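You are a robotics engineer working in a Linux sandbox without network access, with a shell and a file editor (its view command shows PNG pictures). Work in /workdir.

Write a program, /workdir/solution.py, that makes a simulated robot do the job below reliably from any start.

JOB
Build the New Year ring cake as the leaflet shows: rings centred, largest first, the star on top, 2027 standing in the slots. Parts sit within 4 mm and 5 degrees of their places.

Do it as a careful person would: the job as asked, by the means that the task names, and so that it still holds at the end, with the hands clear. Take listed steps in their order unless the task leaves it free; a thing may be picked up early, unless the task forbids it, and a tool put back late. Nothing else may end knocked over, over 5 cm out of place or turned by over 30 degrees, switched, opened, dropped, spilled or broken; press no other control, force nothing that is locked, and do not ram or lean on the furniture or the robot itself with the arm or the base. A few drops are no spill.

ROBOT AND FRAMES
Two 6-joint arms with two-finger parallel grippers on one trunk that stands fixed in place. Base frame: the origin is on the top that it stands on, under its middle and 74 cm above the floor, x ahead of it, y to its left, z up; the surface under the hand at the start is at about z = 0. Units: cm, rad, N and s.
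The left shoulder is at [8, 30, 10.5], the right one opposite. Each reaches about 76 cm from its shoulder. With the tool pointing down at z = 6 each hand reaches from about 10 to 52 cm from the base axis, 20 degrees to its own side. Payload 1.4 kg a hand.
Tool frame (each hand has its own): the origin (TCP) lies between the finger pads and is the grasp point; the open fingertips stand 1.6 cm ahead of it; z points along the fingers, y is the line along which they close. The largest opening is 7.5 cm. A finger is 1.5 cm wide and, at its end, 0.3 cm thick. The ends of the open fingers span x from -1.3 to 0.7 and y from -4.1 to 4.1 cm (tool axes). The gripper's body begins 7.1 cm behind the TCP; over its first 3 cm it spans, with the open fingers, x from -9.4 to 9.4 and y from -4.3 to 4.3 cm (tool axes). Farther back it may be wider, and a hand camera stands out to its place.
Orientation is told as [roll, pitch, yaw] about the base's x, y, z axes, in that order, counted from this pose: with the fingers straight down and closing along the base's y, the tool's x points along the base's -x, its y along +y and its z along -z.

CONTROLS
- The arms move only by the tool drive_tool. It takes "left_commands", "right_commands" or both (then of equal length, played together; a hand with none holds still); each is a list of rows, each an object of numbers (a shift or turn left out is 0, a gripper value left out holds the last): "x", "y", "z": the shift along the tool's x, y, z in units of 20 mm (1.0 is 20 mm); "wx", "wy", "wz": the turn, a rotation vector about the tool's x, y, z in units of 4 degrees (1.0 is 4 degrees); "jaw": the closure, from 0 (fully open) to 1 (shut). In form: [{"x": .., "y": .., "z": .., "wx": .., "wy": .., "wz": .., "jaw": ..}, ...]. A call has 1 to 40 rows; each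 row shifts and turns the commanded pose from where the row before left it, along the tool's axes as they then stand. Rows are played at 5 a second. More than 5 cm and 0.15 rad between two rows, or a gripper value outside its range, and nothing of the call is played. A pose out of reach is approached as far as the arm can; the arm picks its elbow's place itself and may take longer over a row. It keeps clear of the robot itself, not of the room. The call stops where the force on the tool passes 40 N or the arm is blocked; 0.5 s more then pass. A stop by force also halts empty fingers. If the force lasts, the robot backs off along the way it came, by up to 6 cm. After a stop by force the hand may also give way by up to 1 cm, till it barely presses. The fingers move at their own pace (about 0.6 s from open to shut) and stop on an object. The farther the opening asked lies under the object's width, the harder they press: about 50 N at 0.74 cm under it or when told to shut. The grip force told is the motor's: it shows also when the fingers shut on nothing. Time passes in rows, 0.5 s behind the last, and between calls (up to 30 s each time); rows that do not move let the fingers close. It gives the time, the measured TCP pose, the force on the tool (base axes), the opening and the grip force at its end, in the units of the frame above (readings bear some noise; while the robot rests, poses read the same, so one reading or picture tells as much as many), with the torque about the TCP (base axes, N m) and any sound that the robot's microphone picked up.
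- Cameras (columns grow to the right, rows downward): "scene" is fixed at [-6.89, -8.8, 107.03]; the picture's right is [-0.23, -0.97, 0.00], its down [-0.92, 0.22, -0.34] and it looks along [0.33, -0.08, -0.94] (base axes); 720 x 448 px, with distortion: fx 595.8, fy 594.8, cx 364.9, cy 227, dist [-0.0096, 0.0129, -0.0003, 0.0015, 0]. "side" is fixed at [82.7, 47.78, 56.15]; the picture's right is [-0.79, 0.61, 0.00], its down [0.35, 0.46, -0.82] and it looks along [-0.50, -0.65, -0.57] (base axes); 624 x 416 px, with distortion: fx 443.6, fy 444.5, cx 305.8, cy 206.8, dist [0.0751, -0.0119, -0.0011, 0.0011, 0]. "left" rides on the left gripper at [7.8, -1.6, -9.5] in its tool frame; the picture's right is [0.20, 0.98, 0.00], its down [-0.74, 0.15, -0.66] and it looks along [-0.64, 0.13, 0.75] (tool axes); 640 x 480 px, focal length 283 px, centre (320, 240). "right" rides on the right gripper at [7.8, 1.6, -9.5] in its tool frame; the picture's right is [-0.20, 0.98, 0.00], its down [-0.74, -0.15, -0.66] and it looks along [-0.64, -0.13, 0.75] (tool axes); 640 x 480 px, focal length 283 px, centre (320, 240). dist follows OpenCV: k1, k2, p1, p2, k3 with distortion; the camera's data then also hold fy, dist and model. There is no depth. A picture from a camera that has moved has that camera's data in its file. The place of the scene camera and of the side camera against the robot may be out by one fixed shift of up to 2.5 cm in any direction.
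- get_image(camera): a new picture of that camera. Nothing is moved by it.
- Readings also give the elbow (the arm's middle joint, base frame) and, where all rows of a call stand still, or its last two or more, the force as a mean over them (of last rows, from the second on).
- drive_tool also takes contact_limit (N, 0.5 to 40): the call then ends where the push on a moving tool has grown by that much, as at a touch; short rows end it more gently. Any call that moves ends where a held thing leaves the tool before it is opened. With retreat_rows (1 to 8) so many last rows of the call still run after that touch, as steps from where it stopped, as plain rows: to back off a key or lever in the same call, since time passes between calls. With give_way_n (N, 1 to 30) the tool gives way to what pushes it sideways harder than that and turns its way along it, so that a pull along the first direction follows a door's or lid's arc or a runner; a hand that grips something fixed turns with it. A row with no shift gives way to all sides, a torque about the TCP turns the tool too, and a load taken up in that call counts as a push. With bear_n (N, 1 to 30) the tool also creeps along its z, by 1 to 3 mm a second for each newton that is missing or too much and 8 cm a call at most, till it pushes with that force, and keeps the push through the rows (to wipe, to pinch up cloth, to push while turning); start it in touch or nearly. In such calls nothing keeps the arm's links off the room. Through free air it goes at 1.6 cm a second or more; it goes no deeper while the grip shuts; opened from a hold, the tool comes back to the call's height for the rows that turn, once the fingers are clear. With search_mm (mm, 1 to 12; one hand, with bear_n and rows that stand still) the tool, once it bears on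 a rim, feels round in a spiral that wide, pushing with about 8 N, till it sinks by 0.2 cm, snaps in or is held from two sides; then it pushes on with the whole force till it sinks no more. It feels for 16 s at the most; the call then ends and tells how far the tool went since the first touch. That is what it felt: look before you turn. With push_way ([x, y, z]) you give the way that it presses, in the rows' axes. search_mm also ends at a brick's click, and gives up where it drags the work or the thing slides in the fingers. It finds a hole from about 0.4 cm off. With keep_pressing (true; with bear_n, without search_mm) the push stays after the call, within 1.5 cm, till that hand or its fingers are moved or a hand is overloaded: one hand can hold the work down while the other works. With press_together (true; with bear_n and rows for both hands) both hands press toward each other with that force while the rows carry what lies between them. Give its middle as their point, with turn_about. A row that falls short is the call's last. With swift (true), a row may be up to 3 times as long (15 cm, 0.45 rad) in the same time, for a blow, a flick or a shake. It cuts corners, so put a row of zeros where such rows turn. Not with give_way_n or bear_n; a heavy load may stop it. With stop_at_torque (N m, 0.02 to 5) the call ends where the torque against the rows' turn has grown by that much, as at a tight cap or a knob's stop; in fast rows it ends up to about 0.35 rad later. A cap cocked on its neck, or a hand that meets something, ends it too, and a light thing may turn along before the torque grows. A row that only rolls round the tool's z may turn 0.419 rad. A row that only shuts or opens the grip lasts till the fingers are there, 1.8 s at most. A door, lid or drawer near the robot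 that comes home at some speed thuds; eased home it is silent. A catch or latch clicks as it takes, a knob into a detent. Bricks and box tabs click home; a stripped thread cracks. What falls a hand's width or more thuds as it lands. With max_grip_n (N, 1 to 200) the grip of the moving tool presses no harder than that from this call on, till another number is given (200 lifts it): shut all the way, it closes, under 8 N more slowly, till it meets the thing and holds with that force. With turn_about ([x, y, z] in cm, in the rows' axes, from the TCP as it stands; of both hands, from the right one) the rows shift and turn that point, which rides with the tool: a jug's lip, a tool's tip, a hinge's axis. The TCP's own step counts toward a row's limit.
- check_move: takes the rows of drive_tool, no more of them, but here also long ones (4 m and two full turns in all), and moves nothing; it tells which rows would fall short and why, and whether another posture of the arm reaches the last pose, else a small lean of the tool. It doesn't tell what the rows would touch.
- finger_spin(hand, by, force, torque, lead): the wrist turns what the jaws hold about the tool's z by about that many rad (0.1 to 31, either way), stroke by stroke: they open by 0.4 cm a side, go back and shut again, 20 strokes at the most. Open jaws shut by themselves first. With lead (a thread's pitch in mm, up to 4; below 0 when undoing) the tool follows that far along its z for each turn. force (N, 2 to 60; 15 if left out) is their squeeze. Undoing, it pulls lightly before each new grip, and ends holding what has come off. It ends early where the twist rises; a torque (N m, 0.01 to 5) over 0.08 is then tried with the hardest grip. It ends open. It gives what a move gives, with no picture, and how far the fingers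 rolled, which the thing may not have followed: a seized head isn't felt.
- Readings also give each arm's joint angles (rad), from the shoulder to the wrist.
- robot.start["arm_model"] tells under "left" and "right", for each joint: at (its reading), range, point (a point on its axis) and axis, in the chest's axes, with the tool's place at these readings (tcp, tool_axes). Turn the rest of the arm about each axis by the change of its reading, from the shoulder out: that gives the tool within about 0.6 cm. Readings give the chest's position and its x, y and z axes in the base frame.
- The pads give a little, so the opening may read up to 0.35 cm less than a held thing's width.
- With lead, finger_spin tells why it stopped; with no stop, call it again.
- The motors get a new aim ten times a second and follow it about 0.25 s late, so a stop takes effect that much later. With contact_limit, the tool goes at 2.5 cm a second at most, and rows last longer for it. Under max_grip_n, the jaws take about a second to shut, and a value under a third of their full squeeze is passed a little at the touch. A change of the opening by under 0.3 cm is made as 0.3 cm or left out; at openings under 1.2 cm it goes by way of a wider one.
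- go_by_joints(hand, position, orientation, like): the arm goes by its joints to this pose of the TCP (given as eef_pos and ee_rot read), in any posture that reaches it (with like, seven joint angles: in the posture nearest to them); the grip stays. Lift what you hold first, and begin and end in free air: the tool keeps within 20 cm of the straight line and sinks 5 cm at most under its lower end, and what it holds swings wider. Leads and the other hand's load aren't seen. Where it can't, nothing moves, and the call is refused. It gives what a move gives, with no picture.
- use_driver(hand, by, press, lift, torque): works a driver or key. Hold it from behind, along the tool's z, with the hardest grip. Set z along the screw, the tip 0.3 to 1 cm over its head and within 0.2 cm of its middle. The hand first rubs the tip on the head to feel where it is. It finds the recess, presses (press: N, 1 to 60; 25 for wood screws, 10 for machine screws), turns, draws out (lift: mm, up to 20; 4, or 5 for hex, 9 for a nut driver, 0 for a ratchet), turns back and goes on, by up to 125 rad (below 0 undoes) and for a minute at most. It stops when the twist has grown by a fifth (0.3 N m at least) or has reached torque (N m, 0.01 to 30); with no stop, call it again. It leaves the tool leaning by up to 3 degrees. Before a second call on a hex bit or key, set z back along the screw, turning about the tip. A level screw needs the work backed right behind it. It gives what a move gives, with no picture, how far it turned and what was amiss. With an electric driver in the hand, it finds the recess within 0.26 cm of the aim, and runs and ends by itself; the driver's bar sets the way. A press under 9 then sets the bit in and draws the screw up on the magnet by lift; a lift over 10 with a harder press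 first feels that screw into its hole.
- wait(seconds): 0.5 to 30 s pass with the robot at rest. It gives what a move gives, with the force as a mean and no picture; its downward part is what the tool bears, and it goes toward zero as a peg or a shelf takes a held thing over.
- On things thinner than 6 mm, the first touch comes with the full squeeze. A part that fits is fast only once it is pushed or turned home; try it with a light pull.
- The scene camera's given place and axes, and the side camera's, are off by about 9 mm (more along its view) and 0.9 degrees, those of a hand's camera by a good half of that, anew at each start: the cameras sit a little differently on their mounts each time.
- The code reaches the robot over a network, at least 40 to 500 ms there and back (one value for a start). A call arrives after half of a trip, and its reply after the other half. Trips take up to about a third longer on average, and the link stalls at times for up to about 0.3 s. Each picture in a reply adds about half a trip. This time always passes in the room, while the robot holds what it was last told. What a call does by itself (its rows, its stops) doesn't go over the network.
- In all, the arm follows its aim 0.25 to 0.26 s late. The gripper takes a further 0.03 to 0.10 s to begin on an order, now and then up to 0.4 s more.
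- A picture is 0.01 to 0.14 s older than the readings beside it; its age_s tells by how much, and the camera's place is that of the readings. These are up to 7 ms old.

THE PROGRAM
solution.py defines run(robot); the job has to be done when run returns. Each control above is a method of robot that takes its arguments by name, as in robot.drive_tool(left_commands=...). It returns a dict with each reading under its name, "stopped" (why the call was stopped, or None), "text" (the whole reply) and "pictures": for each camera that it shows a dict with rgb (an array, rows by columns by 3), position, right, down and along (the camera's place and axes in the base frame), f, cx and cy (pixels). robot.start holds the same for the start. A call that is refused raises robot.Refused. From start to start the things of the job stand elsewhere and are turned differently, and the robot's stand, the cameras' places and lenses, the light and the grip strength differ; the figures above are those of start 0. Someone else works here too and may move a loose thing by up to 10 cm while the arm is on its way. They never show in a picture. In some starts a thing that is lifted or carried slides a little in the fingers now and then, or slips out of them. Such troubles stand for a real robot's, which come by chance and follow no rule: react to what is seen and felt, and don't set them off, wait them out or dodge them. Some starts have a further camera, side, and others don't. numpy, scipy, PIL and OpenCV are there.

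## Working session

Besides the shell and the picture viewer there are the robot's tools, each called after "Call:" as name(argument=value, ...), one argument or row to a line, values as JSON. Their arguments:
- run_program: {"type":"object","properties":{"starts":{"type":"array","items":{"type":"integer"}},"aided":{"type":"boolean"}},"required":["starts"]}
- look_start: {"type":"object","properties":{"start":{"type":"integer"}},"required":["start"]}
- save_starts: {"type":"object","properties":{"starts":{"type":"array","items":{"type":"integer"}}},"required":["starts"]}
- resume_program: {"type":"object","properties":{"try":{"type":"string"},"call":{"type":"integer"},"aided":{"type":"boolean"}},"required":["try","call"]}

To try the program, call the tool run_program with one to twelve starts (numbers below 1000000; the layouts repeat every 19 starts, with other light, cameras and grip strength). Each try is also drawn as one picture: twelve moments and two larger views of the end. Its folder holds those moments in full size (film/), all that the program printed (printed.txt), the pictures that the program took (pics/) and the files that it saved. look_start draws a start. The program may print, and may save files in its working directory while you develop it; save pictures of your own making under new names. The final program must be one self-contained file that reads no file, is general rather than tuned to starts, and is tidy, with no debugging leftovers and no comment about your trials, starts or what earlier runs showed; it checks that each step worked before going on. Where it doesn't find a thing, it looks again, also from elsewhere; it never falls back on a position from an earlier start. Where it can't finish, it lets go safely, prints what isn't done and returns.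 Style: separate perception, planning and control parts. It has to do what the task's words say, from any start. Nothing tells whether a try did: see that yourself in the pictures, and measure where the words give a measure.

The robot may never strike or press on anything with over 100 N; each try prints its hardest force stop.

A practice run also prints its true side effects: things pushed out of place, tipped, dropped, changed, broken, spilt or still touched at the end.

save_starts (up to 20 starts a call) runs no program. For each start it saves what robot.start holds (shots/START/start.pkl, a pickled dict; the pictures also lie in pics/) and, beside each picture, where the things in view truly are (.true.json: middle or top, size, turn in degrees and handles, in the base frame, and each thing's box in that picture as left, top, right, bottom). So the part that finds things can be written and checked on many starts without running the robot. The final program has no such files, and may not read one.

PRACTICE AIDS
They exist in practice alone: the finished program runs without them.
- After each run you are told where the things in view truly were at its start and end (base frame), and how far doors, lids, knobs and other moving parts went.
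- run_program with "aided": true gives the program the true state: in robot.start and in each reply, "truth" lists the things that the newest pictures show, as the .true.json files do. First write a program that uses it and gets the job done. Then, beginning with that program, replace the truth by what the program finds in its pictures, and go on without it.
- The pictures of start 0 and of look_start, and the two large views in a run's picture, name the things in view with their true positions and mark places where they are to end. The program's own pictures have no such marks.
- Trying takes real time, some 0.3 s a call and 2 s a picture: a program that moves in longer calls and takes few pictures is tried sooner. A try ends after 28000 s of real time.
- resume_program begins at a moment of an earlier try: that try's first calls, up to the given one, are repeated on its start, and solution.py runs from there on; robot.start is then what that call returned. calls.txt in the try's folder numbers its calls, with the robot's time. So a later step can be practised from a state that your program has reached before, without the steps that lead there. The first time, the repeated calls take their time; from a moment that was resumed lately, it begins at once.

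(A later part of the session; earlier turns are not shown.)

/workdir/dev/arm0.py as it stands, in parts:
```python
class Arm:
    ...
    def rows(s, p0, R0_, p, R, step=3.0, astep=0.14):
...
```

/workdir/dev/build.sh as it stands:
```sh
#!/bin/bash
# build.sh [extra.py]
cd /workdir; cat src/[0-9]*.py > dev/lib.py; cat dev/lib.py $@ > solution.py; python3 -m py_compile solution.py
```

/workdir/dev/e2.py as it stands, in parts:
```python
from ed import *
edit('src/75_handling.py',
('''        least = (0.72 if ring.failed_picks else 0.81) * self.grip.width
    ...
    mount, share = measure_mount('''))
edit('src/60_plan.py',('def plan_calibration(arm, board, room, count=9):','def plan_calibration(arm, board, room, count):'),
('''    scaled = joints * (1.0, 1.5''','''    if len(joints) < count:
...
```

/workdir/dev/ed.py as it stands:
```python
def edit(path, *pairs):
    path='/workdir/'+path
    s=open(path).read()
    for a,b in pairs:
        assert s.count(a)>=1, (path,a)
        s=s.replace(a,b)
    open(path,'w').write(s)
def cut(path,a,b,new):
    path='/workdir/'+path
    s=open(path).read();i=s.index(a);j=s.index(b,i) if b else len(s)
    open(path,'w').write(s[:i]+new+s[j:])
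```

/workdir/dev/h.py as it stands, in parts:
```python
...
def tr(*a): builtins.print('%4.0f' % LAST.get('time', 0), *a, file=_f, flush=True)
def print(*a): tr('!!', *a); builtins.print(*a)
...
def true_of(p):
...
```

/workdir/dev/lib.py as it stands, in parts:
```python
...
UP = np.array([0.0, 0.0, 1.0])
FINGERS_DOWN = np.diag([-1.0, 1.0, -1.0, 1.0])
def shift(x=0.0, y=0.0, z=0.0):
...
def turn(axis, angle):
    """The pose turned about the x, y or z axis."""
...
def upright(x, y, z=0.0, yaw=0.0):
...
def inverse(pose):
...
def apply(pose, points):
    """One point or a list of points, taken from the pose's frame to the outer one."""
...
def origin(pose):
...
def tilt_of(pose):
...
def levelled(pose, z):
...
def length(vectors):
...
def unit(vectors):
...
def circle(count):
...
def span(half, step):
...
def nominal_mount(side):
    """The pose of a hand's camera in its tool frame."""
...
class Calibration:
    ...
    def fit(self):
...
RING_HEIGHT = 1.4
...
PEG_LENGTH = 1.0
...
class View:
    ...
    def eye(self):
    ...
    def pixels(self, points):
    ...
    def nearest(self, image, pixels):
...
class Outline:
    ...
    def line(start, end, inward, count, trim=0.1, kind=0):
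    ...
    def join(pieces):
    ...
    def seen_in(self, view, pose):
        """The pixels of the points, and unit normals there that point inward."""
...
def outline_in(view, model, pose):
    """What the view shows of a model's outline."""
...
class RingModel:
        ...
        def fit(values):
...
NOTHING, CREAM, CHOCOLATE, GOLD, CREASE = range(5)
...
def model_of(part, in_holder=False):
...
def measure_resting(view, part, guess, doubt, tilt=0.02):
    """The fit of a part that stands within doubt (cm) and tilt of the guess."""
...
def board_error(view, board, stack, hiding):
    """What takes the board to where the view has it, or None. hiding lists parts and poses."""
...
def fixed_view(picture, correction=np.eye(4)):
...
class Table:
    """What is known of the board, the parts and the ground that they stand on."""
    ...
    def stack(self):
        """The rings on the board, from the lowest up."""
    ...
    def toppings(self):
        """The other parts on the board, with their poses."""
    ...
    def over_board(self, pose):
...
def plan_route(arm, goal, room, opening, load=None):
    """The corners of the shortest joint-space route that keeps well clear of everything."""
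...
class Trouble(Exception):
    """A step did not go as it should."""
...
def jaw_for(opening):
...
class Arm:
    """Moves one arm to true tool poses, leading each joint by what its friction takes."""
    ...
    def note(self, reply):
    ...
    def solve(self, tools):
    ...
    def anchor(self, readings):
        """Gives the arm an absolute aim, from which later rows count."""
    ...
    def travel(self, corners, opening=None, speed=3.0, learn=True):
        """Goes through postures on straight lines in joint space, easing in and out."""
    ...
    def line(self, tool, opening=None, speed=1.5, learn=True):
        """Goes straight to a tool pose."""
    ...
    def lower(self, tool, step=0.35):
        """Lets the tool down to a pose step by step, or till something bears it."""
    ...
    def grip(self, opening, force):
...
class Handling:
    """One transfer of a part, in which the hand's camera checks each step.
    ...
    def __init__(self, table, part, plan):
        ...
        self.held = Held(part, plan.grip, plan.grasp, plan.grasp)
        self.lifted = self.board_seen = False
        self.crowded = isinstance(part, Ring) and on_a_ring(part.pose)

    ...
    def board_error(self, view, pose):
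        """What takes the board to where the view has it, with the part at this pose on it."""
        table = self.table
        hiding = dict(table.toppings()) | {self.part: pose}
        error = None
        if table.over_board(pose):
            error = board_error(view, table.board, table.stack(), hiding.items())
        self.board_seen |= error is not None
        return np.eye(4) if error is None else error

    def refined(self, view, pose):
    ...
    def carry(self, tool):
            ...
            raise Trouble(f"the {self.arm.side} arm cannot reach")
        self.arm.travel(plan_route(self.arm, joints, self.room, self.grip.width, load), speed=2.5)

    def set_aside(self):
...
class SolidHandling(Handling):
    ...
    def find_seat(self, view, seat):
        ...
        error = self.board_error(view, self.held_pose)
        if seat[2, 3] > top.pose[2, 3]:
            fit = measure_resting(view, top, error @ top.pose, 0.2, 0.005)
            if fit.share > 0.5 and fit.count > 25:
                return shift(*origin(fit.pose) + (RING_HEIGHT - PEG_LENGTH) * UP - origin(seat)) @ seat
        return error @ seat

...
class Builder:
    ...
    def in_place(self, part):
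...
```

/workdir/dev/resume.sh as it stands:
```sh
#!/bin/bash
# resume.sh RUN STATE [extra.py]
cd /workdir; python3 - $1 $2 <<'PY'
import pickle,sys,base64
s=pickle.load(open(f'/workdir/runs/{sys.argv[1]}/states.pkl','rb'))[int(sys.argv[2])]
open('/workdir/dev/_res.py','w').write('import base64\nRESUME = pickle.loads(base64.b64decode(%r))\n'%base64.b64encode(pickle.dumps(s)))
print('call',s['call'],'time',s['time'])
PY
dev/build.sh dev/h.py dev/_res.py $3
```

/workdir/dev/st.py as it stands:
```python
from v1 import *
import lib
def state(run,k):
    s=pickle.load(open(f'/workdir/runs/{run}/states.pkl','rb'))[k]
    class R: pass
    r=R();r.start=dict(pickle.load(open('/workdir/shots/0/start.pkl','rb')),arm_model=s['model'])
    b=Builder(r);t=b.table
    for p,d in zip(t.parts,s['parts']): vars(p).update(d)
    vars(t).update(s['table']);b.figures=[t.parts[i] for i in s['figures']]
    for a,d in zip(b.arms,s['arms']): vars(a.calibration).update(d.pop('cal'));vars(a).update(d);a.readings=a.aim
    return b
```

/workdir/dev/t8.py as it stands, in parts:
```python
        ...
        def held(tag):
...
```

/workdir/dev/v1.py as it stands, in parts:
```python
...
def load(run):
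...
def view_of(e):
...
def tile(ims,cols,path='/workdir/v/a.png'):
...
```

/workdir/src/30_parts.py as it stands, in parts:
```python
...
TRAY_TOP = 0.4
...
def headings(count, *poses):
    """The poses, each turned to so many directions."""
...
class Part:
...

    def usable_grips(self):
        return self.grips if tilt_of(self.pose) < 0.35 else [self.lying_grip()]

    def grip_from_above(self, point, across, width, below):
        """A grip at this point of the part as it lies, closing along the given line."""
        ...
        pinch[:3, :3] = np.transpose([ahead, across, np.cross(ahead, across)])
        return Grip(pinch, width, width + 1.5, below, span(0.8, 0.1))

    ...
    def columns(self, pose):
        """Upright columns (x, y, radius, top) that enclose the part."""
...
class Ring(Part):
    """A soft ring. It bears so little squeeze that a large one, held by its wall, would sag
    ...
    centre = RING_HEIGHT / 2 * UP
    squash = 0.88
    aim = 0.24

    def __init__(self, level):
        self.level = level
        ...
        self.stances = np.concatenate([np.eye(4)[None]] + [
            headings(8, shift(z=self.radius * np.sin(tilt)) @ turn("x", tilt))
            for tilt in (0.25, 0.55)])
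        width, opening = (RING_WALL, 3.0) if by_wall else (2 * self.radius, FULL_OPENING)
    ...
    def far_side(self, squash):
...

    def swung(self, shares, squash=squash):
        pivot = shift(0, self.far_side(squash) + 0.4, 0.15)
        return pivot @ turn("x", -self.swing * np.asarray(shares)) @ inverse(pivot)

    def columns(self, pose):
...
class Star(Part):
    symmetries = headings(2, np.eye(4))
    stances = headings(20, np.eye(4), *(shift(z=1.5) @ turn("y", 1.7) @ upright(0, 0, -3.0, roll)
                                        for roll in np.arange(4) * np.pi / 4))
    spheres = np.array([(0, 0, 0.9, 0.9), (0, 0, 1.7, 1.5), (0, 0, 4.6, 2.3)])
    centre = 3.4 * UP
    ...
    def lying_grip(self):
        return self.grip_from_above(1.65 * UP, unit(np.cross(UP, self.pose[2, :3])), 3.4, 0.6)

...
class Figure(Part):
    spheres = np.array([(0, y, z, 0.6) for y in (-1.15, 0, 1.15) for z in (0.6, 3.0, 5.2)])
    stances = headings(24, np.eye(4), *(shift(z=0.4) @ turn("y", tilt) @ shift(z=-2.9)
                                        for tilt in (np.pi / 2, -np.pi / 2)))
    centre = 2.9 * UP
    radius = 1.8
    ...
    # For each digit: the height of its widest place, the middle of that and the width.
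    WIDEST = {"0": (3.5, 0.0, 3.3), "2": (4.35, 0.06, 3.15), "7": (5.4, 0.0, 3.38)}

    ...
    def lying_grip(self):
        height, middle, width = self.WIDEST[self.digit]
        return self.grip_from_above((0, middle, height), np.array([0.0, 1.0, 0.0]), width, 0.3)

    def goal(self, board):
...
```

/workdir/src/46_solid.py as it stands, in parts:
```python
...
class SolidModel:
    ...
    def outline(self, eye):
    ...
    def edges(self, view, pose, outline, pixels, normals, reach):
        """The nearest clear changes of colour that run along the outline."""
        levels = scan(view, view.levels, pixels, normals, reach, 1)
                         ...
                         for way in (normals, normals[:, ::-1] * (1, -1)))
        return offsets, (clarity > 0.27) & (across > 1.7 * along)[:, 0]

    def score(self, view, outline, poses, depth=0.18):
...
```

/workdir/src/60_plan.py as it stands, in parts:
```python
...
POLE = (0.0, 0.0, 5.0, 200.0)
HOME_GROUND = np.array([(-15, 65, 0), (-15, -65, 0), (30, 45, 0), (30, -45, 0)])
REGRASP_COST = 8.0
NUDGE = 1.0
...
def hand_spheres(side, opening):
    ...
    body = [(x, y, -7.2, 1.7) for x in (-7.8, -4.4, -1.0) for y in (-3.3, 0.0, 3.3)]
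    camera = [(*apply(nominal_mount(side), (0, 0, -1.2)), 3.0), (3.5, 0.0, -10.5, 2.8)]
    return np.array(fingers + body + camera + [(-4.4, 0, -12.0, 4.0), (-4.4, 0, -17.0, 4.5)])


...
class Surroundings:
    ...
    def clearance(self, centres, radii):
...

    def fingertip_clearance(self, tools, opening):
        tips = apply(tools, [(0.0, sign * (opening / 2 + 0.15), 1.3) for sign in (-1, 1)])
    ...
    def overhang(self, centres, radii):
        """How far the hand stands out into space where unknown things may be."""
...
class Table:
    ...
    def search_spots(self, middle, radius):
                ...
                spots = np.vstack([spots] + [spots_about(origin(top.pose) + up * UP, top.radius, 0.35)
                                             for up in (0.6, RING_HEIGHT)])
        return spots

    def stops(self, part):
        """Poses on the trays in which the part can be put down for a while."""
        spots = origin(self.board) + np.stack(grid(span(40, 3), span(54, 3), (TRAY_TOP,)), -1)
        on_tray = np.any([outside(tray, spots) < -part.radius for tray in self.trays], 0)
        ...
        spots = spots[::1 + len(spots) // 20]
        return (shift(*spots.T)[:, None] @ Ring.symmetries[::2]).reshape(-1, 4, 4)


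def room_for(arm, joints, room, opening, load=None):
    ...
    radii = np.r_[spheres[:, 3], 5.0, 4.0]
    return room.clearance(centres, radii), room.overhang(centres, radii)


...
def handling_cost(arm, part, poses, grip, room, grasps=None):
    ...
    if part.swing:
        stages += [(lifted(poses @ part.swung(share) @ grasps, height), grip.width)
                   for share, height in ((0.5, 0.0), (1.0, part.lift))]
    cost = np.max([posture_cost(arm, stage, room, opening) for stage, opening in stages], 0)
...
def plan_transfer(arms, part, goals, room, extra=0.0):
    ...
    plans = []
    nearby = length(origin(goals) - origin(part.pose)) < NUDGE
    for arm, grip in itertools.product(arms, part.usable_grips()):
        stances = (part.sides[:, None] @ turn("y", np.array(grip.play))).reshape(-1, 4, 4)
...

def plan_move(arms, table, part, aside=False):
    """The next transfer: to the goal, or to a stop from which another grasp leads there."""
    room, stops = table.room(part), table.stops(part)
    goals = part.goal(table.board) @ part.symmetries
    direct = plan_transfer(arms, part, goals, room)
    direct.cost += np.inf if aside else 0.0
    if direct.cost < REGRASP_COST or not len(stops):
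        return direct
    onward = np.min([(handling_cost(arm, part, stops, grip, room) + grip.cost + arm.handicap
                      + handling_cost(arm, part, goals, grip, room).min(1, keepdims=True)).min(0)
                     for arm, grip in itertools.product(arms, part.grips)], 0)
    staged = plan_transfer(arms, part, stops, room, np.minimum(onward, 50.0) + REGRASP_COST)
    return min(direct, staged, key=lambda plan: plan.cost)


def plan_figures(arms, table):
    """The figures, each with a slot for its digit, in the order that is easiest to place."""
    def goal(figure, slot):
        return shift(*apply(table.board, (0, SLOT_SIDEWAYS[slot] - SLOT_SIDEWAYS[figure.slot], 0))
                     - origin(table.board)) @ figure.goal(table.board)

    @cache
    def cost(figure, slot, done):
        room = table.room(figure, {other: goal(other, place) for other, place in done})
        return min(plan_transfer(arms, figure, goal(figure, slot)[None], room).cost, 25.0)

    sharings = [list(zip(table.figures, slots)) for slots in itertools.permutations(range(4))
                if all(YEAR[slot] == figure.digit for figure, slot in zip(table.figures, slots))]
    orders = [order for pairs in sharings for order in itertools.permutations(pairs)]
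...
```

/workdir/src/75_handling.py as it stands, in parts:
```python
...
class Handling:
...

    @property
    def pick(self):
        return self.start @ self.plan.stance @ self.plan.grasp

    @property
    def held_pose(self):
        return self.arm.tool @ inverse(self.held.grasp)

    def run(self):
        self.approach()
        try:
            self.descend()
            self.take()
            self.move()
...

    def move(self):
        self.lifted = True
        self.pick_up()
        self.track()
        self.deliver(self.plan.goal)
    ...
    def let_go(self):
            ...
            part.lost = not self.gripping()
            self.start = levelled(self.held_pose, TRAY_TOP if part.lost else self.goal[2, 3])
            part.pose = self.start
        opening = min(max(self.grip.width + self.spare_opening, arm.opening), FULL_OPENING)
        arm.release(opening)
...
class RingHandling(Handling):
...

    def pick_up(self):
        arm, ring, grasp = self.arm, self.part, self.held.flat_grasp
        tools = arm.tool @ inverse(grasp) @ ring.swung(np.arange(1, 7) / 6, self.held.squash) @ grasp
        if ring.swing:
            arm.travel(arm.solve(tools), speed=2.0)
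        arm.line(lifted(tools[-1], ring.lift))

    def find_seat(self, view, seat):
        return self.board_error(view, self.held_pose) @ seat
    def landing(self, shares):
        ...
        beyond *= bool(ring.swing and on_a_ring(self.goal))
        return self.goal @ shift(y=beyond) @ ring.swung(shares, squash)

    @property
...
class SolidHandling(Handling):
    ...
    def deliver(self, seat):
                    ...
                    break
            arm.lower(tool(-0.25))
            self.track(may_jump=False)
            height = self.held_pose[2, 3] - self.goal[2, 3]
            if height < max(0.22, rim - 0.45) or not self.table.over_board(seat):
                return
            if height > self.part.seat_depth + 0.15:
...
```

```bash
cd /workdir; cat > /tmp/e1.py <<'E'
import sys; sys.path.insert(0,'/workdir/dev')
from ed import *
edit('src/75_handling.py',
("""        table = self.table
        hiding = dict(table.toppings()) | {self.part: pose}
        error = None
        if table.over_board(pose):
            error = board_error(view, table.board, table.stack(), hiding.items())
        self.board_seen |= error is not None
        return np.eye(4) if error is None else error
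""","""        table = self.table
        hiding = (dict(table.toppings()) | {self.part: pose}).items()
        if table.over_board(pose):
            if (error := board_error(view, table.board, table.stack(), hiding)) is not None:
                self.error, self.board_seen = error, True
        return self.error
"""),
("""        self.lifted = self.board_seen = False
""","""        self.error = np.eye(4)
        self.lifted = self.board_seen = False
"""),
("""        self.arm.travel(plan_route(self.arm, joints, self.room, self.grip.width, load), speed=2.5)
""","""        self.error, self.board_seen = np.eye(4), False
        self.arm.travel(plan_route(self.arm, joints, self.room, self.grip.width, load), speed=2.5)
"""),
("if seat[2, 3] > top.pose[2, 3]:","if isinstance(self.part, Star):"),
("""                return shift(*origin(fit.pose) + (RING_HEIGHT - PEG_LENGTH) * UP - origin(seat)) @ seat
""","""                hole = origin(fit.pose) + (RING_HEIGHT - PEG_LENGTH) * UP
                return shift(*hole - origin(seat)) @ seat
"""))
E
python3 /tmp/e1.py; dev/build.sh dev/h.py; cd dev; cat > m2.py <<'E'
from w5 import *
import lib
def stats(v,p,pose):
    m=model_of(p,tilt_of(pose)<.5);o=outline_in(v,m,pose)
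    if len(o.points)<20: return
    px,n=o.seen_in(v,pose);h=v.nearest(v.hue,px+2*n);b=v.nearest(v.brightness,px+2*n);s=''
    for k,name in ((CREAM,'cream'),(CHOCOLATE,'choc'),(GOLD,'gold')):
        c=o.kind==k
        if c.sum()>5: s+=' %s n%d rg%s gb%s b%s'%(name,c.sum(),np.percentile(h[c,0],(10,50,90)),np.percentile(h[c,1],(10,50,90)),np.percentile(b[c],(10,50,90)))
    return s
for r in ('041_start110','037_start110','037_start113','037_start9','031_start7','031_start9','030_start12','029_start11'):
    L=load(r);n=0
    for i,e in enumerate(L):
        if e['tag']=='sight' and e['part'] is not None and e['part']>=10 and (i%4==0):
            p=Table([]).parts[e['part']];v=view_of(e);g=e['poses'][e['part']]
            f=measure_resting(v,p,g,1.0)
            if f.sound: print(r[-6:],i,p.name[-4:],'%.2f'%f.share,stats(v,p,f.pose))
E
python3 m2.py 2>&1 | tr -s ' ' | cut -c1-210
```

```text
art110 120 re 7 0.69 cream n57 rg[0.02 0.04 0.11] gb[0.12 0.13 0.19] b[0.73 0.99 1. ] choc n16 rg[0.13 0.35 0.38] gb[0.1 0.15 0.22] b[0.3 0.34 0.57]
art110 128 re 2 0.60 cream n137 rg[0.03 0.05 0.07] gb[0.11 0.14 0.15] b[0.61 0.75 0.82]
art110 160 re 2 0.80 cream n70 rg[0.04 0.05 0.07] gb[0.09 0.12 0.16] b[0.77 0.91 0.98]
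art110 172 re 0 0.87 cream n225 rg[0.19 0.2 0.21] gb[0.26 0.27 0.3 ] b[0.7 0.81 0.83]
art110 176 re 0 0.86 cream n231 rg[0.19 0.2 0.22] gb[0.26 0.27 0.3 ] b[0.67 0.79 0.81]
art110 180 re 0 0.83 cream n153 rg[0.19 0.19 0.21] gb[0.24 0.25 0.28] b[0.8 0.94 0.96]
art110 184 re 0 0.88 cream n225 rg[0.19 0.2 0.21] gb[0.26 0.27 0.29] b[0.68 0.79 0.85]
art110 188 re 0 0.84 cream n150 rg[0.2 0.2 0.24] gb[0.27 0.29 0.33] b[0.64 0.77 0.79]
art110 112 star 0.83 choc n51 rg[0.11 0.21 0.33] gb[0.06 0.1 0.16] b[0.22 0.34 0.42] gold n81 rg[0.02 0.24 0.32] gb[0.29 0.68 1.05] b[0.52 0.59 1. ]
art110 120 star 0.84 choc n52 rg[0.27 0.38 0.55] gb[0.14 0.32 0.66] b[0.23 0.37 0.53] gold n73 rg[0.01 0.28 0.42] gb[0.12 0.74 1.25] b[0.46 0.62 1. ]
art110 128 re 7 0.91 cream n124 rg[0.03 0.03 0.15] gb[0.1 0.11 0.16] b[0.44 0.99 1. ] choc n8 rg[0.31 0.34 0.38] gb[0.08 0.1 0.12] b[0.31 0.32 0.34]
art110 140 re 0 0.82 cream n67 rg[0.09 0.1 0.13] gb[0.16 0.18 0.21] b[0.48 0.67 0.76] choc n6 rg[0.11 0.27 0.4 ] gb[0.08 0.18 0.21] b[0.22 0.29 0.77]
art110 156 re 2 0.75 cream n176 rg[0.03 0.06 0.09] gb[0.1 0.14 0.15] b[0.69 0.81 0.88]
art113 140 re 7 0.65 cream n62 rg[0.06 0.07 0.17] gb[0.12 0.17 0.3 ] b[0.49 0.64 0.7 ] choc n9 rg[0.16 0.3 0.32] gb[0.14 0.16 0.24] b[0.21 0.26 0.45]
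art113 148 re 7 0.76 cream n44 rg[0.06 0.07 0.1 ] gb[0.12 0.16 0.22] b[0.57 0.83 0.85] choc n10 rg[0.31 0.33 0.36] gb[0.12 0.16 0.18] b[0.19 0.21 0.23]
art113 172 re 0 0.76 cream n77 rg[0. 0.09 0.15] gb[0. 0.2 0.25] b[0.47 0.55 1. ] choc n6 rg[0.34 0.37 0.42] gb[0.13 0.16 0.28] b[0.15 0.18 0.22]
art113 184 re 2 0.90 cream n211 rg[0. 0.08 0.09] gb[0.02 0.19 0.22] b[0.61 0.66 1. ]
start7 160 re 7 0.68 cream n69 rg[0.05 0.06 0.14] gb[0.09 0.12 0.24] b[0.63 0.74 0.88] choc n8 rg[0.26 0.37 0.38] gb[0.12 0.14 0.22] b[0.26 0.28 0.36]
start7 168 re 2 0.74 cream n78 rg[0. 0.05 0.1 ] gb[0.01 0.1 0.18] b[0.65 0.92 1. ]
start7 204 re 2 0.85 cream n74 rg[0. 0.06 0.1 ] gb[0. 0.12 0.19] b[0.66 0.77 1. ]
start7 212 re 2 0.82 cream n74 rg[0. 0.05 0.11] gb[0. 0.11 0.19] b[0.54 0.8 1. ]
start9 136 star 0.82 choc n50 rg[0.1 0.18 0.29] gb[0.07 0.11 0.17] b[0.2 0.3 0.38] gold n74 rg[0.08 0.16 0.29] gb[0.39 0.73 1.11] b[0.44 0.6 0.88]
start9 144 re 7 0.70 cream n65 rg[0.02 0.04 0.1 ] gb[0.13 0.15 0.26] b[0.54 0.67 0.78] choc n9 rg[0.22 0.26 0.31] gb[0.1 0.13 0.2 ] b[0.25 0.26 0.28]
start9 152 re 2 0.76 cream n65 rg[0. 0.02 0.08] gb[0.03 0.12 0.21] b[0.69 0.91 1. ]
start9 160 re 0 0.79 cream n64 rg[0. 0.04 0.08] gb[0.06 0.18 0.21] b[0.83 0.92 1. ]
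start9 168 re 2 0.74 cream n64 rg[0. 0.03 0.08] gb[0.01 0.15 0.23] b[0.71 0.92 1. ]
```

```bash
cd /workdir/dev; cat > m3.py <<'E'
from v1 import *
ims=[]
for n in range(19):
    s=pickle.load(open(f'/workdir/shots/{n}/start.pkl','rb'))
    if 'side' not in s['pictures']: continue
    v=fixed_view(s['pictures']['side'])
    best=None
    for side in ('left','right'):
        T=shift(*s[side+'_eef_pos']);T[:3,:3]=Rotation.from_euler('xyz',s[side+'_ee_rot']).as_matrix();T=T@FINGERS_DOWN
        d=length(origin(T)-v.eye)
        if best is None or d<best[0]: best=d,T,side
    d,T,side=best;c=v.pixels(apply(T,[(0,0,-8)]))[0];ray=apply(inverse(T),v.eye)
    print(n,side,'%.0f'%d,unit(ray))
    if abs(unit(ray)[1])<.4 or len(ims)>=4: continue
    k=5;im=cv2.resize(v.rgb[:,:,::-1].astype('u1'),None,fx=k,fy=k,interpolation=cv2.INTER_CUBIC)
    for p,col in (((0,0,1.7),(0,255,0)),((7.8,1.6*(1 if side=='right' else -1),-9.45),(0,0,255)),((-8.6,0,-5.7),(255,0,0)),((9.4,0,-7.1),(0,255,255)),((-9.4,0,-7.1),(0,255,255))):
        q=(v.pixels(apply(T,[p]))[0]+.5)*k;cv2.circle(im,(int(q[0]),int(q[1])),4,col,-1)
    x,y=(c*k).astype(int);im=np.pad(im,((500,500),(500,500),(0,0)));ims.append(im[y+100:y+900,x+50:x+950])
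tile(ims,2)
E
python3 m3.py
```

```text
0 left 64 [-0.66  0.28 -0.7 ]
1 left 83 [ 0.89  0.35 -0.31]
2 left 121 [ 0.73  0.63 -0.27]
3 left 97 [ 0.54  0.75 -0.38]
4 right 163 [ 0.42 -0.87 -0.27]
5 left 101 [ 0.68  0.64 -0.36]
6 left 110 [ 0.76  0.49 -0.44]
7 left 101 [ 0.64  0.64 -0.42]
8 left 140 [ 0.64  0.71 -0.3 ]
9 right 93 [ 0.57 -0.75 -0.33]
10 right 76 [-0.61 -0.67 -0.43]
11 left 130 [ 0.74  0.55 -0.4 ]
12 right 129 [ 0.4  -0.88 -0.27]
13 left 78 [ 0.9   0.32 -0.31]
14 right 80 [-0.56 -0.6  -0.57]
15 left 62 [-0.79  0.17 -0.6 ]
16 left 67 [-0.8   0.17 -0.57]
17 left 102 [ 0.64  0.64 -0.42]
18 right 126 [ 0.47 -0.86 -0.21]
```

View /workdir/v/a.png

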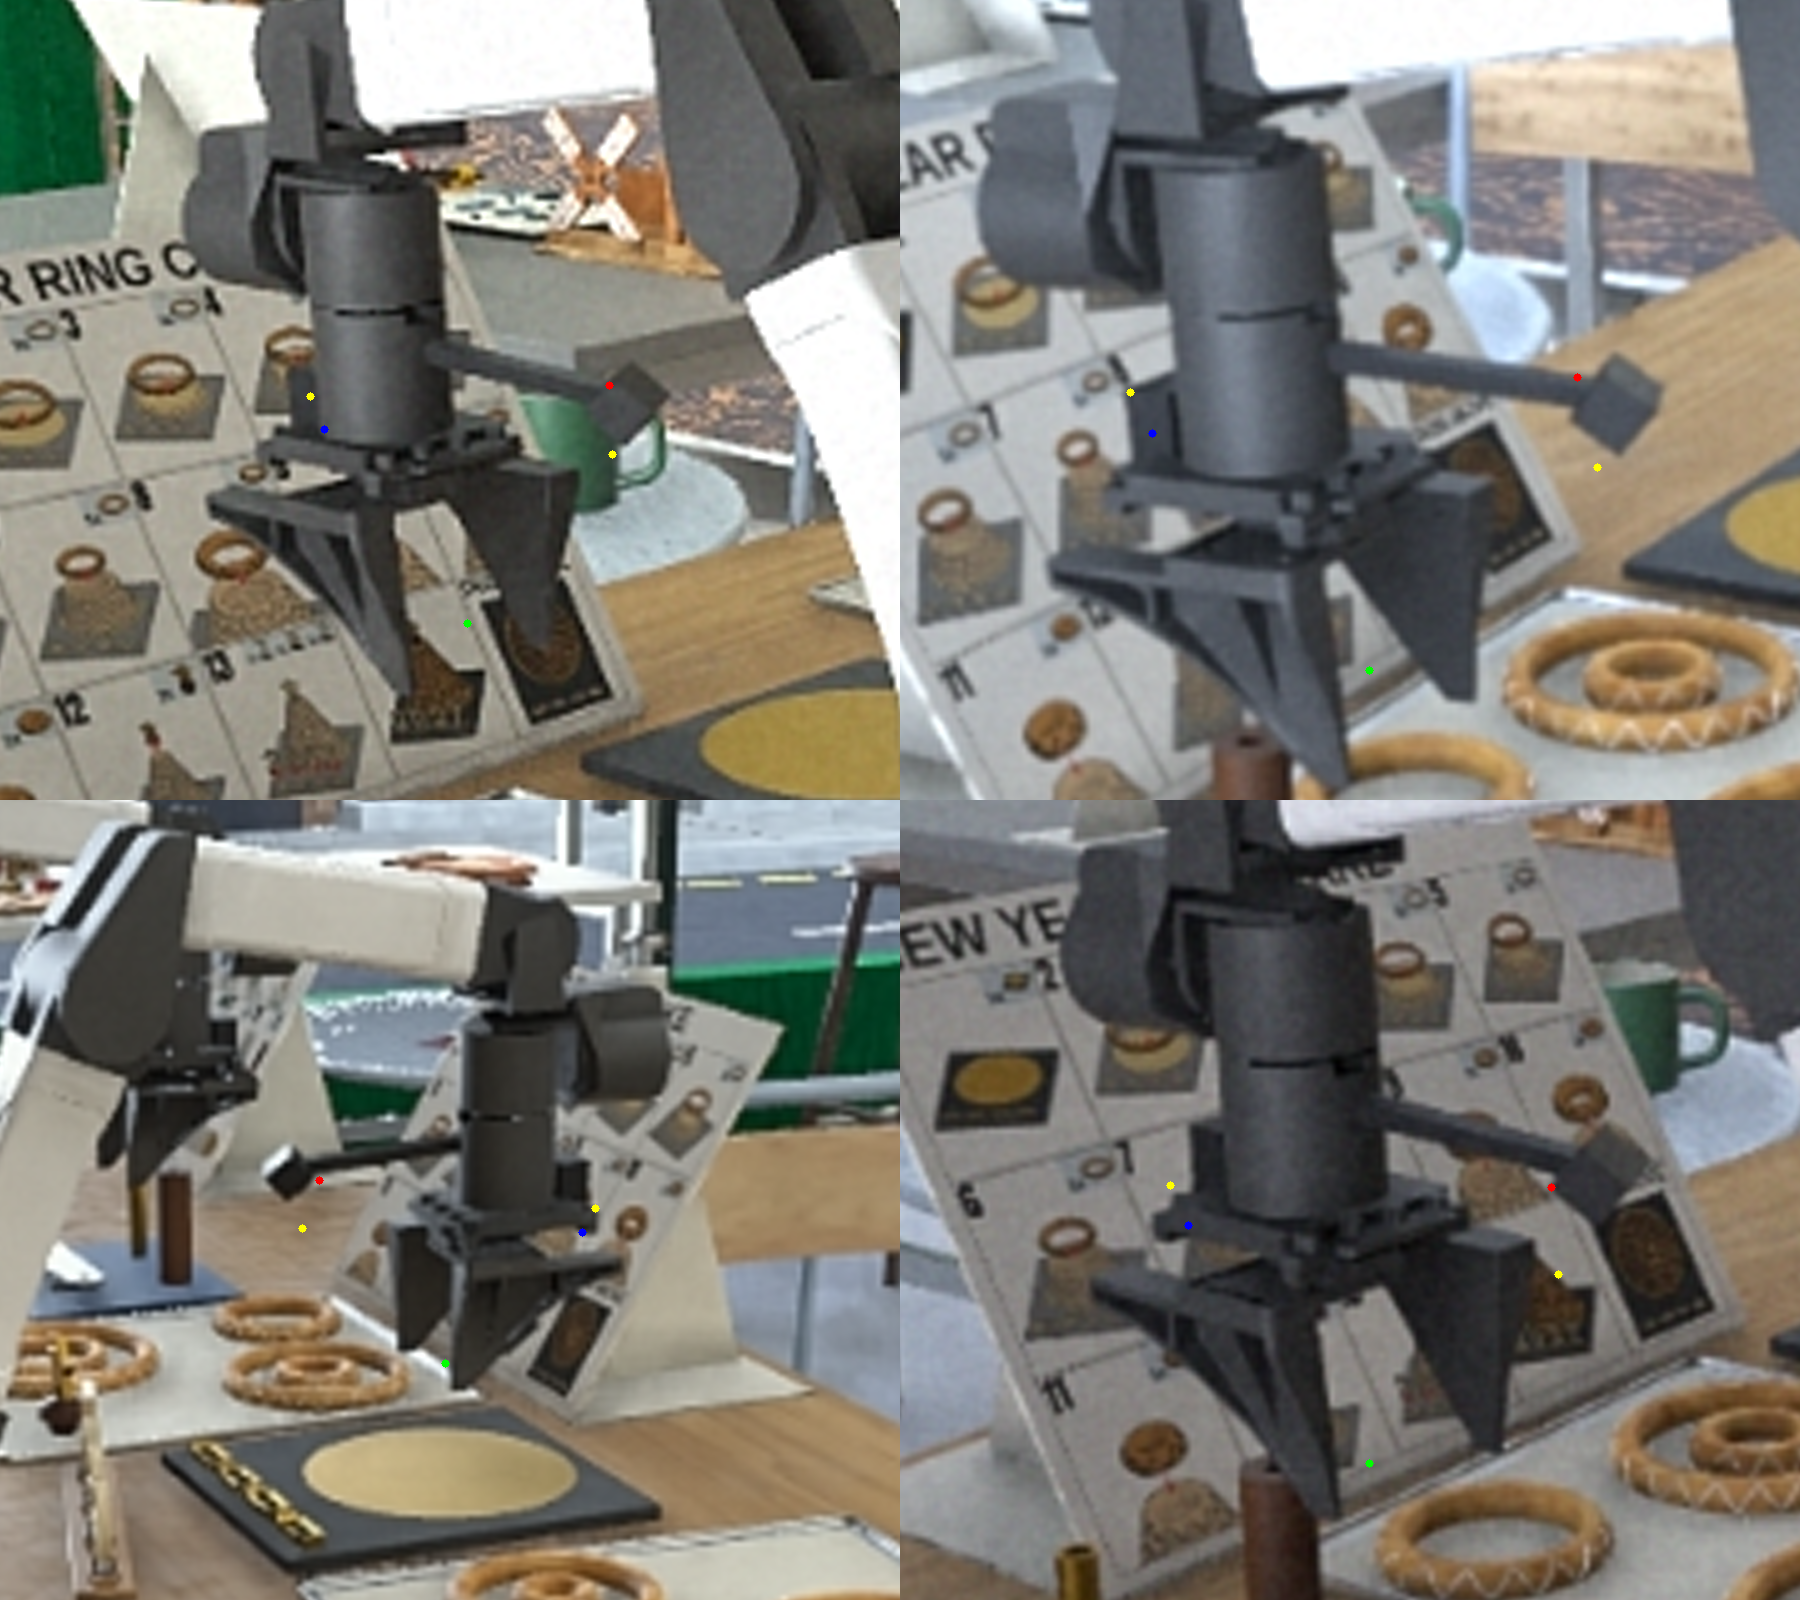

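```bash
cd /workdir; cat > /tmp/e1.py <<'E'
import sys; sys.path.insert(0,'/workdir/dev')
from ed import *
edit('src/60_plan.py',
("""    camera = [(*apply(nominal_mount(side), (0, 0, -1.2)), 3.0), (3.5, 0.0, -10.5, 2.8)]
    return np.array(fingers + body + camera + [(-4.4, 0, -12.0, 4.0), (-4.4, 0, -17.0, 4.5)])
""","""    camera = [(*apply(nominal_mount(side), (x, 0, -1.1)), 1.8) for x in (-1.1, 1.1)]
    wrist = [(3.5, 0, -10.5, 1.7), (-4.4, 0, -12.0, 4.0), (-4.4, 0, -17.0, 4.5)]
    return np.array(fingers + body + camera + wrist)
"""),
("""    return room.clearance(centres, radii), room.overhang(centres, radii)
""","""    beside = length(centres[..., :2] - origin(arm.foot)[:2] * (1, -1)) - PARKED_ARM_RADIUS - radii
    return (np.minimum(room.clearance(centres, radii), beside.min(-1)),
            room.overhang(centres, radii))
"""),
("""HOME_GROUND =""","""PARKED_ARM_RADIUS = 7.0
HOME_GROUND ="""),
("""        stages += [(lifted(poses @ part.swung(share) @ grasps, height), grip.width)
""","""        stages += [(lifted(part.swung(poses, share) @ grasps, height), grip.width)
"""),
("""    nearby = length(origin(goals) - origin(part.pose)) < NUDGE
""","""    nearby = (length(origin(goals) - origin(part.pose)) < NUDGE) * isinstance(part, Ring)
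"""),
("""    def stops(self, part):
        \"\"\"Poses on the trays in which the part can be put down for a while.\"\"\"
""","""    def stops(self, part, stance=np.eye(4)):
        \"\"\"Poses on the trays in which the part can be put down for a while.\"\"\"
"""),
("""        return (shift(*spots.T)[:, None] @ Ring.symmetries[::2]).reshape(-1, 4, 4)
""","""        return (shift(*spots.T)[:, None] @ headings(12, stance)).reshape(-1, 4, 4)
"""),
("""                                             for up in (0.6, RING_HEIGHT)])""","""                                             for up in (-2.2, -0.8, 0.6, RING_HEIGHT)])"""),
("""    def fingertip_clearance(""","""    def sunk(self, spheres):
        \"\"\"How far these spheres have to rise till they are over all that is beside them.\"\"\"
        x, y, radius, top = self.columns.T
        beside = np.hypot(spheres[:, :1] - x, spheres[:, 1:2] - y) < radius + spheres[:, 3:]
        return np.where(beside, top - spheres[:, 2:3] + spheres[:, 3:], 0).max()

    def fingertip_clearance("""))
cut('src/60_plan.py','def plan_move(','def plan_figures','''def plan_move(arms, table, part, aside=False):
    """The next transfer: to the goal, or to a stop from which other grasps lead there.

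    A part that has fallen over may first have to be laid where there is room to stand it up.
    """
    room, goal = table.room(part), part.goal(table.board)
    goals = goal @ part.symmetries
    barred = np.inf if aside or (part.lying and isinstance(part, Figure)) else 0.0
    direct = plan_transfer(arms, part, goals, room, barred)
    if direct.cost < REGRASP_COST:
        return direct
    stages = [(table.stops(part), part.grips)]
    if part.lying and isinstance(part, Star) and not aside:
        stages.append((goal @ headings(24, np.eye(4)), part.grips))
    if part.lying:
        stages.append((table.stops(part, part.laid_down()), part.usable_grips()))
    count, extra = len(goals), np.zeros(len(goals))
    for stops, grips in [stage for stage in stages if len(stage[0])]:
        onward = np.min([(handling_cost(arm, part, stops, grip, room) + grip.cost + arm.handicap
                          + (handling_cost(arm, part, goals, grip, room) + extra).min(1)[:, None])
                         .min(0) for arm, grip in itertools.product(arms, grips)], 0)
        goals = np.concatenate([goals, stops])
        extra = np.r_[extra, np.minimum(onward, 60.0) + REGRASP_COST]
    extra[:count] = barred
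    return plan_transfer(arms, part, goals, room, extra)


''')
edit('src/30_parts.py',
("""    def usable_grips(self):
        return self.grips if tilt_of(self.pose) < 0.35 else [self.lying_grip()]
""","""    @property
    def lying(self):
        return tilt_of(self.pose) > 0.6

    def laid_down(self):
        \"\"\"The part as it lies now, but with its middle over the origin and resting on z = 0.\"\"\"
        body = self.body(self.pose)
        x, y, _ = apply(self.pose, self.centre)
        return shift(-x, -y, 0.2 - (body[:, 2] - body[:, 3]).min()) @ self.pose

    def usable_grips(self):
        return [self.lying_grip()] if self.lying else self.grips
"""),
("span(0.8, 0.1))","span(0.8, 0.05))"),
("""    squash = 0.88
    aim = 0.24
""","""    squash = 0.88
    aim = 0.24
    lying = False
"""),
("""            headings(8, shift(z=self.radius * np.sin(tilt)) @ turn("x", tilt))
            for tilt in (0.25, 0.55)])""","""            headings(count, shift(z=self.radius * np.sin(tilt)) @ turn("x", tilt))
            for count, tilt in ((8, 0.25), (12, 0.55), (16, 0.9))])"""),
("""    def swung(self, shares, squash=squash):
        pivot = shift(0, self.far_side(squash) + 0.4, 0.15)
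        return pivot @ turn("x", -self.swing * np.asarray(shares)) @ inverse(pivot)
""","""    def swung(self, poses, shares, squash=squash):
        \"\"\"The poses, swung by these shares of the way to where the ring hangs.\"\"\"
        pivot = shift(0, self.far_side(squash) + 0.4, 0.15)
        left = np.maximum(self.swing + np.arcsin(poses[..., 2, 1]), 0)
        return poses @ pivot @ turn("x", -left * shares) @ inverse(pivot)
"""),
("""        return self.grip_from_above((0, middle, height), np.array([0.0, 1.0, 0.0]), width, 0.3)
""","""        return self.grip_from_above((0, middle, height), np.array([0.0, 1.0, 0.0]), width, 0.5)
"""),
('"0": (3.5, 0.0, 3.3)','"0": (3.8, 0.0, 3.3)'))
edit('src/75_handling.py',
("""        tools = arm.tool @ inverse(grasp) @ ring.swung(np.arange(1, 7) / 6, self.held.squash) @ grasp
        if ring.swing:
            arm.travel(arm.solve(tools), speed=2.0)
        arm.line(lifted(tools[-1], ring.lift))
""","""        if ring.swing:
            poses = ring.swung(arm.tool @ inverse(grasp), np.arange(1, 7) / 6, self.held.squash)
            arm.travel(arm.solve(poses @ grasp), speed=2.0)
        super().pick_up()
"""),
("""        return self.goal @ shift(y=beyond) @ ring.swung(shares, squash)
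""","""        return ring.swung(self.goal @ shift(y=beyond), shares, squash)
"""),
("""    def pick_up(self):
        self.arm.line(lifted(self.arm.tool, self.part.lift))

""",""),
("""    def move(self):
        self.lifted = True
        self.pick_up()
""","""    def pick_up(self):
        sunk = self.room.sunk(self.part.body(self.held_pose))
        self.arm.line(lifted(self.arm.tool, max(self.part.lift, sunk + 1.0)))

    def move(self):
        self.lifted = True
        self.pick_up()
"""),
("""            self.start = levelled(self.held_pose, TRAY_TOP if part.lost else self.goal[2, 3])
            part.pose = self.start
""","""            pose = self.held_pose
            if part.lost or tilt_of(self.goal) < 0.1:
                pose = levelled(pose, TRAY_TOP if part.lost else self.goal[2, 3])
            self.start = part.pose = pose
"""),
("""            arm.lower(tool(-0.25))
            self.track(may_jump=False)
            height = self.held_pose[2, 3] - self.goal[2, 3]
            if height < max(0.22, rim - 0.45) or not self.table.over_board(seat):
""","""            if not self.table.over_board(seat):
                return arm.lower(tool(-0.8), 0.25)
            arm.lower(tool(-0.25))
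            self.track(may_jump=False)
            height = self.held_pose[2, 3] - self.goal[2, 3]
            if height < max(0.22, rim - 0.45):
"""))
edit('src/46_solid.py',
("""        return offsets, (clarity > 0.27) & (across > 1.7 * along)[:, 0]
""","""        redness = view.nearest(view.hue, found + 2 * normals)[outline.kind == CREAM, 0]
        wooden = reach <= 2 and (redness > 0.15).sum() > len(redness) / 2
        return offsets, (clarity > 0.27) & (across > 1.7 * along)[:, 0] & (not wooden)
"""),
('''        """The nearest clear changes of colour that run along the outline."""''','''        """The nearest clear changes of colour that run along the outline; but none if what
        should be cream is as red as wood."""'''))
E
python3 /tmp/e1.py; dev/build.sh dev/h.py; cd dev; cat > m4.py <<'E'
from st import *
import time
rng=np.random.default_rng(int(sys.argv[1]))
def desc(plan,p):
    g=plan.goal;T1=p.pose@plan.stance@plan.grasp;T2=g@plan.grasp
    return '%s %.1f w%.1f ->%s T%d (%.2f,%.2f)'%(plan.arm.side[0],plan.cost,plan.grip.width,origin(g).round(0),np.degrees(tilt_of(g)),tilt_of(T1@FINGERS_DOWN),tilt_of(T2@FINGERS_DOWN))
for trial in range(int(sys.argv[2])):
    run=('041_start110',12) 
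    b=state(*run);t=b.table
    star=trial%3==2
    p=t.star if star else t.figures[rng.integers(4)]
    while True:
        c=apply(t.board,(rng.uniform(-22,-7),rng.uniform(-14,14),0)) if not star else apply(t.board,(rng.uniform(-18,12),rng.uniform(-16,22),0))
        on=t.over_board(shift(*c))
        pose=upright(c[0],c[1],on*1.0,rng.uniform(-3.2,3.2))@(shift(z=1.3)@turn('y',1.8)@upright(0,0,-3,rng.choice([-.2,.2])) if star else shift(z=.4)@turn('y',rng.choice([-1,1])*np.pi/2)@shift(z=-2.9))
        if t.room(p).sunk(p.body(pose))<=0: break
    p.pose=pose;out=[];t0=time.time()
    for k in range(4):
        plan=plan_move(b.arms,t,p);out.append(desc(plan,p));p.pose=plan.goal
        if not np.isfinite(plan.cost) or b.in_place(p): break
    print(p.name[-4:],c[:2].round(0),'top %d'%np.degrees(np.arctan2(pose[1,2],pose[0,2])),'|',' | '.join(out),'%.0fs'%(time.time()-t0),flush=True)
E
nproc; (python3 m4.py 1 6 & python3 m4.py 2 6 & python3 m4.py 3 6; wait) 2>&1 | tr -s ' '
```

```text
2
re 7 [ 19. -17.] top 30 | l 18.4 w3.4 ->[27. 4. 0.] T0 (0.65,0.92) | r 1.0 w0.8 ->[ 26. -33. 1.] T0 (0.10,0.10) 9s
re 7 [ 18. -17.] top -149 | r 24.9 w3.4 ->[ 27. -54. 1.] T90 (0.25,0.25) | r 14.7 w3.4 ->[ 12. -53. 0.] T0 (0.70,0.87) | r 0.2 w0.8 ->[ 26. -33. 1.] T0 (0.00,0.00) 16s
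re 0 [ 25. -34.] top -163 | r 16.9 w3.3 ->[ 15. -50. 0.] T0 (0.75,0.82) | r 0.5 w0.8 ->[ 26. -23. 1.] T0 (0.00,0.00) 8s
re 0 [ 28. -36.] top 164 | r 24.7 w3.3 ->[ 32. -61. 1.] T90 (0.00,0.00) | r 16.7 w3.3 ->[ 15. -50. 0.] T0 (0.75,0.82) | r 0.5 w0.8 ->[ 26. -23. 1.] T0 (0.00,0.00) 19s
re 2 [ 21. -26.] top 55 | l 20.1 w3.1 ->[33. -2. 0.] T0 (0.70,0.87) | r 1.0 w0.8 ->[ 26. -18. 1.] T0 (0.10,0.10) 8s
star [ 26. -17.] top 22 | r 11.7 w3.4 ->[ 39. -26. 14.] T0 (0.45,1.35) 11s
re 2 [ 21. -21.] top 151 | r 19.2 w3.1 ->[ 24. -53. 0.] T0 (0.65,0.92) | r 0.5 w0.8 ->[ 26. -18. 1.] T0 (0.00,0.00) 7s
re 2 [ 21. -16.] top 146 | r 24.4 w3.1 ->[ 22. -58. 1.] T90 (0.05,0.05) | r 15.9 w3.1 ->[ 24. -53. 0.] T0 (0.70,0.87) | r 0.5 w0.8 ->[ 26. -18. 1.] T0 (0.00,0.00) 17s
re 2 [ 29. -20.] top 140 | r 16.1 w3.1 ->[ 15. -50. 0.] T0 (0.70,0.87) | r 0.3 w0.8 ->[ 26. -28. 1.] T0 (0.00,0.00) 8s
star [ 40. -37.] top -39 | r 20.1 w3.4 ->[ 12. -48. 4.] T103 (0.15,0.15) | r 10.5 w3.4 ->[ 39. -26. 14.] T0 (0.60,1.20) 21s
re 2 [ 21. -23.] top 87 | l 20.2 w3.1 ->[27. 4. 0.] T0 (0.70,0.87) | r 0.7 w0.8 ->[ 26. -28. 1.] T0 (0.10,0.10) 8s
star [ 34. -41.] top 92 | r 18.6 w3.4 ->[ 12. -48. 4.] T103 (0.00,0.00) | r 10.6 w3.4 ->[ 39. -26. 14.] T0 (0.60,1.20) 25s
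re 7 [ 14. -12.] top 106 | l 18.0 w3.4 ->[27. 4. 0.] T0 (0.65,0.92) | r 1.0 w0.8 ->[ 26. -33. 1.] T0 (0.10,0.10) 8s
star [ 39. -38.] top -145 | r 20.0 w3.4 ->[ 18. -45. 4.] T103 (0.15,0.15) | r 10.1 w3.4 ->[ 39. -26. 14.] T0 (0.60,1.20) 22s
star [28. -8.] top 31 | r 13.1 w3.4 ->[ 39. -26. 14.] T0 (0.35,1.45) 9s
re 2 [ 19. -17.] top 107 | r 28.5 w3.1 ->[ 28. -61. 1.] T90 (0.30,0.30) | r 16.6 w3.1 ->[ 24. -53. 0.] T0 (0.70,0.87) | r 0.6 w0.8 ->[ 26. -28. 1.] T0 (0.00,0.00) 13s
re 0 [ 25. -32.] top 174 | r 25.2 w3.3 ->[ 32. -60. 1.] T90 (0.10,0.10) | r 16.9 w3.3 ->[ 15. -50. 0.] T0 (0.75,0.82) | r 0.4 w0.8 ->[ 26. -23. 1.] T0 (0.00,0.00) 12s
star [48. -5.] top 82 | r 19.3 w3.4 ->[ 12. -48. 4.] T103 (0.25,0.25) | r 10.2 w3.4 ->[ 39. -26. 14.] T0 (0.60,1.20) 18s
```

```bash
cd /workdir; cat > /tmp/e1.py <<'E'
import sys; sys.path.insert(0,'/workdir/dev')
from ed import *
cut('src/30_parts.py','    def laid_down(self):','    def usable_grips','''    def laid_down(self):
        """The part as it would lie on a level surface, with the same side up as now."""
        return self.bed @ turn("z", np.arctan2(self.pose[2, 1], -self.pose[2, 0]))

''')
edit('src/30_parts.py',
("""    stances = headings(20, np.eye(4), *(shift(z=1.5) @ turn("y", 1.7) @ upright(0, 0, -3.0, roll)
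                                        for roll in np.arange(4) * np.pi / 4))
""","""    bed = shift(z=1.4) @ turn("y", 1.75) @ shift(z=-3.0)
    stances = headings(20, np.eye(4), *bed @ turn("z", np.arange(4) * np.pi / 4))
"""),
("""    stances = headings(24, np.eye(4), *(shift(z=0.4) @ turn("y", tilt) @ shift(z=-2.9)
                                        for tilt in (np.pi / 2, -np.pi / 2)))
""","""    bed = shift(z=0.4) @ turn("y", np.pi / 2) @ shift(z=-2.9)
    stances = headings(24, np.eye(4), bed, bed @ turn("z", np.pi))
"""),
("self.grip_from_above(1.65 * UP,","self.grip_from_above(2.0 * UP,"))
E
python3 /tmp/e1.py
cat > dev/drop.py <<'E'
# practice only: lets parts fall on purpose, to exercise the recovery
DROP = dict(kinds=(Figure,), chance=1.0, seed=1, each=1)
_rng = {}
_carry = Handling.carry
def carry(self, tool):
    p = self.part; r = _rng.setdefault('r', np.random.default_rng(DROP['seed']))
    if isinstance(p, DROP['kinds']) and getattr(p, 'drops', 0) < DROP['each'] and r.random() < DROP['chance'] and getattr(p, 'level', 9) >= DROP.get('level', 0):
        p.drops = getattr(p, 'drops', 0) + 1; CUR['drop'] = r.uniform(*DROP.get('span', (0.15, 0.95)))
    _carry(self, tool)
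Handling.carry = carry
_play = Arm.play
def play(self, rows, **options):
    share = CUR.pop('drop', None)
    if share is None: return _play(self, rows, **options)
    k = int(share * (len(rows) - 2)); n = len(rows); rows = [dict(r) for r in rows[:k + 2]]; rows[k]['jaw'] = jaw_for(self.opening + 1.0)
    _play(self, rows, max_grip_n=200.0); self.holding = False; self.anchor(self.readings)
    self.note(self.robot.wait(seconds=1.0)); t = true_of(CUR['part'])
    tr('   DROPPED in row %d/%d at' % (k, n), origin(self.tool), t and (t['centre'], t['yaw'], t['tilt']))
    raise Trouble('let fall')
Arm.play = play
E
dev/resume.sh 041_start110 12 dev/drop.py
```

```text
call 379 time 631.1
```

Call:
resume_program(
  try="041_start110",
  call=379,
  aided=true,
)

```text
start 110: the program ran to its end; ended at 1153 s after 120 calls; force stops 0; side effects: none; picture: runs/043_start110/film.png
truly, at the start (base frame, cm): slate cake board middle [36.5, -26.0, 1.0], turned -90.0 degrees; almond ring middle [24.3, 8.5, 1.1], turned -92.0 degrees; almond ring middle [31.6, -62.2, 1.1], turned -91.0 degrees; almond ring middle [40.2, -3.7, 1.1], turned -92.0 degrees; almond ring middle [18.4, -49.3, 1.1], turned -91.0 degrees; almond ring middle [12.6, -63.9, 1.1], turned -91.0 degrees; almond ring middle [43.7, 11.0, 1.1], turned -92.0 degrees; almond ring middle [24.3, 8.5, 1.1], turned -92.0 degrees; almond ring middle [31.6, -62.2, 1.1], turned -91.0 degrees; almond ring middle [40.2, -3.7, 1.1], turned -92.0 degrees; almond ring middle [18.4, -49.3, 1.1], turned -91.0 degrees; chocolate star topper middle [20.0, -6.4, 3.9], turned -92.0 degrees; chocolate figure two middle [15.9, -22.8, 3.7], turned -87.0 degrees; chocolate figure zero middle [16.5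, -34.8, 3.7], turned -87.0 degrees; chocolate figure two middle [16.2, -28.8, 3.7], turned -87.0 degrees; chocolate figure seven middle [15.7, -16.9, 3.7], turned -87.0 degrees
truly, at the end (base frame, cm): slate cake board middle [36.5, -26.0, 1.0], turned -90.0 degrees; almond ring middle [38.9, -25.9, 1.9], turned -159.0 degrees; almond ring middle [39.1, -26.0, 3.3], turned -51.0 degrees; almond ring middle [39.0, -25.9, 4.7], turned -110.0 degrees; almond ring middle [39.0, -26.0, 6.1], turned -29.0 degrees; almond ring middle [39.1, -26.0, 7.5], turned 2.0 degrees; almond ring middle [39.2, -26.1, 8.9], turned -135.0 degrees; almond ring middle [39.2, -25.9, 10.3], turned -123.0 degrees; almond ring middle [39.1, -26.0, 11.7], turned -44.0 degrees; almond ring middle [38.0, -27.7, 13.1], turned -107.0 degrees; almond ring middle [38.4, -28.2, 14.5], turned -53.0 degrees; chocolate star topper middle [38.4, -28.1, 17.6], turned -108.0 degrees; chocolate figure two middle [15.9, -22.8, 3.7], turned -87.0 degrees; chocolate figure zero middle [28.7, -25.2, 2.7], turned -107.0 degrees; chocolate figure two middle [16.2, -28.8, 3.7], turned -87.0 degrees; chocolate figure seven middle [15.7, -16.9, 3.7], turned -87.0 degrees
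Trouble: let fall
Trouble: the 6.4 cm ring is nowhere to be seen
Giving up: the 6.4 cm ring is nowhere to be seen
Not in place: the 6.4 cm ring, the 5.2 cm ring, the star, a figure 2, a figure 0, a figure 2, a figure 7.
```

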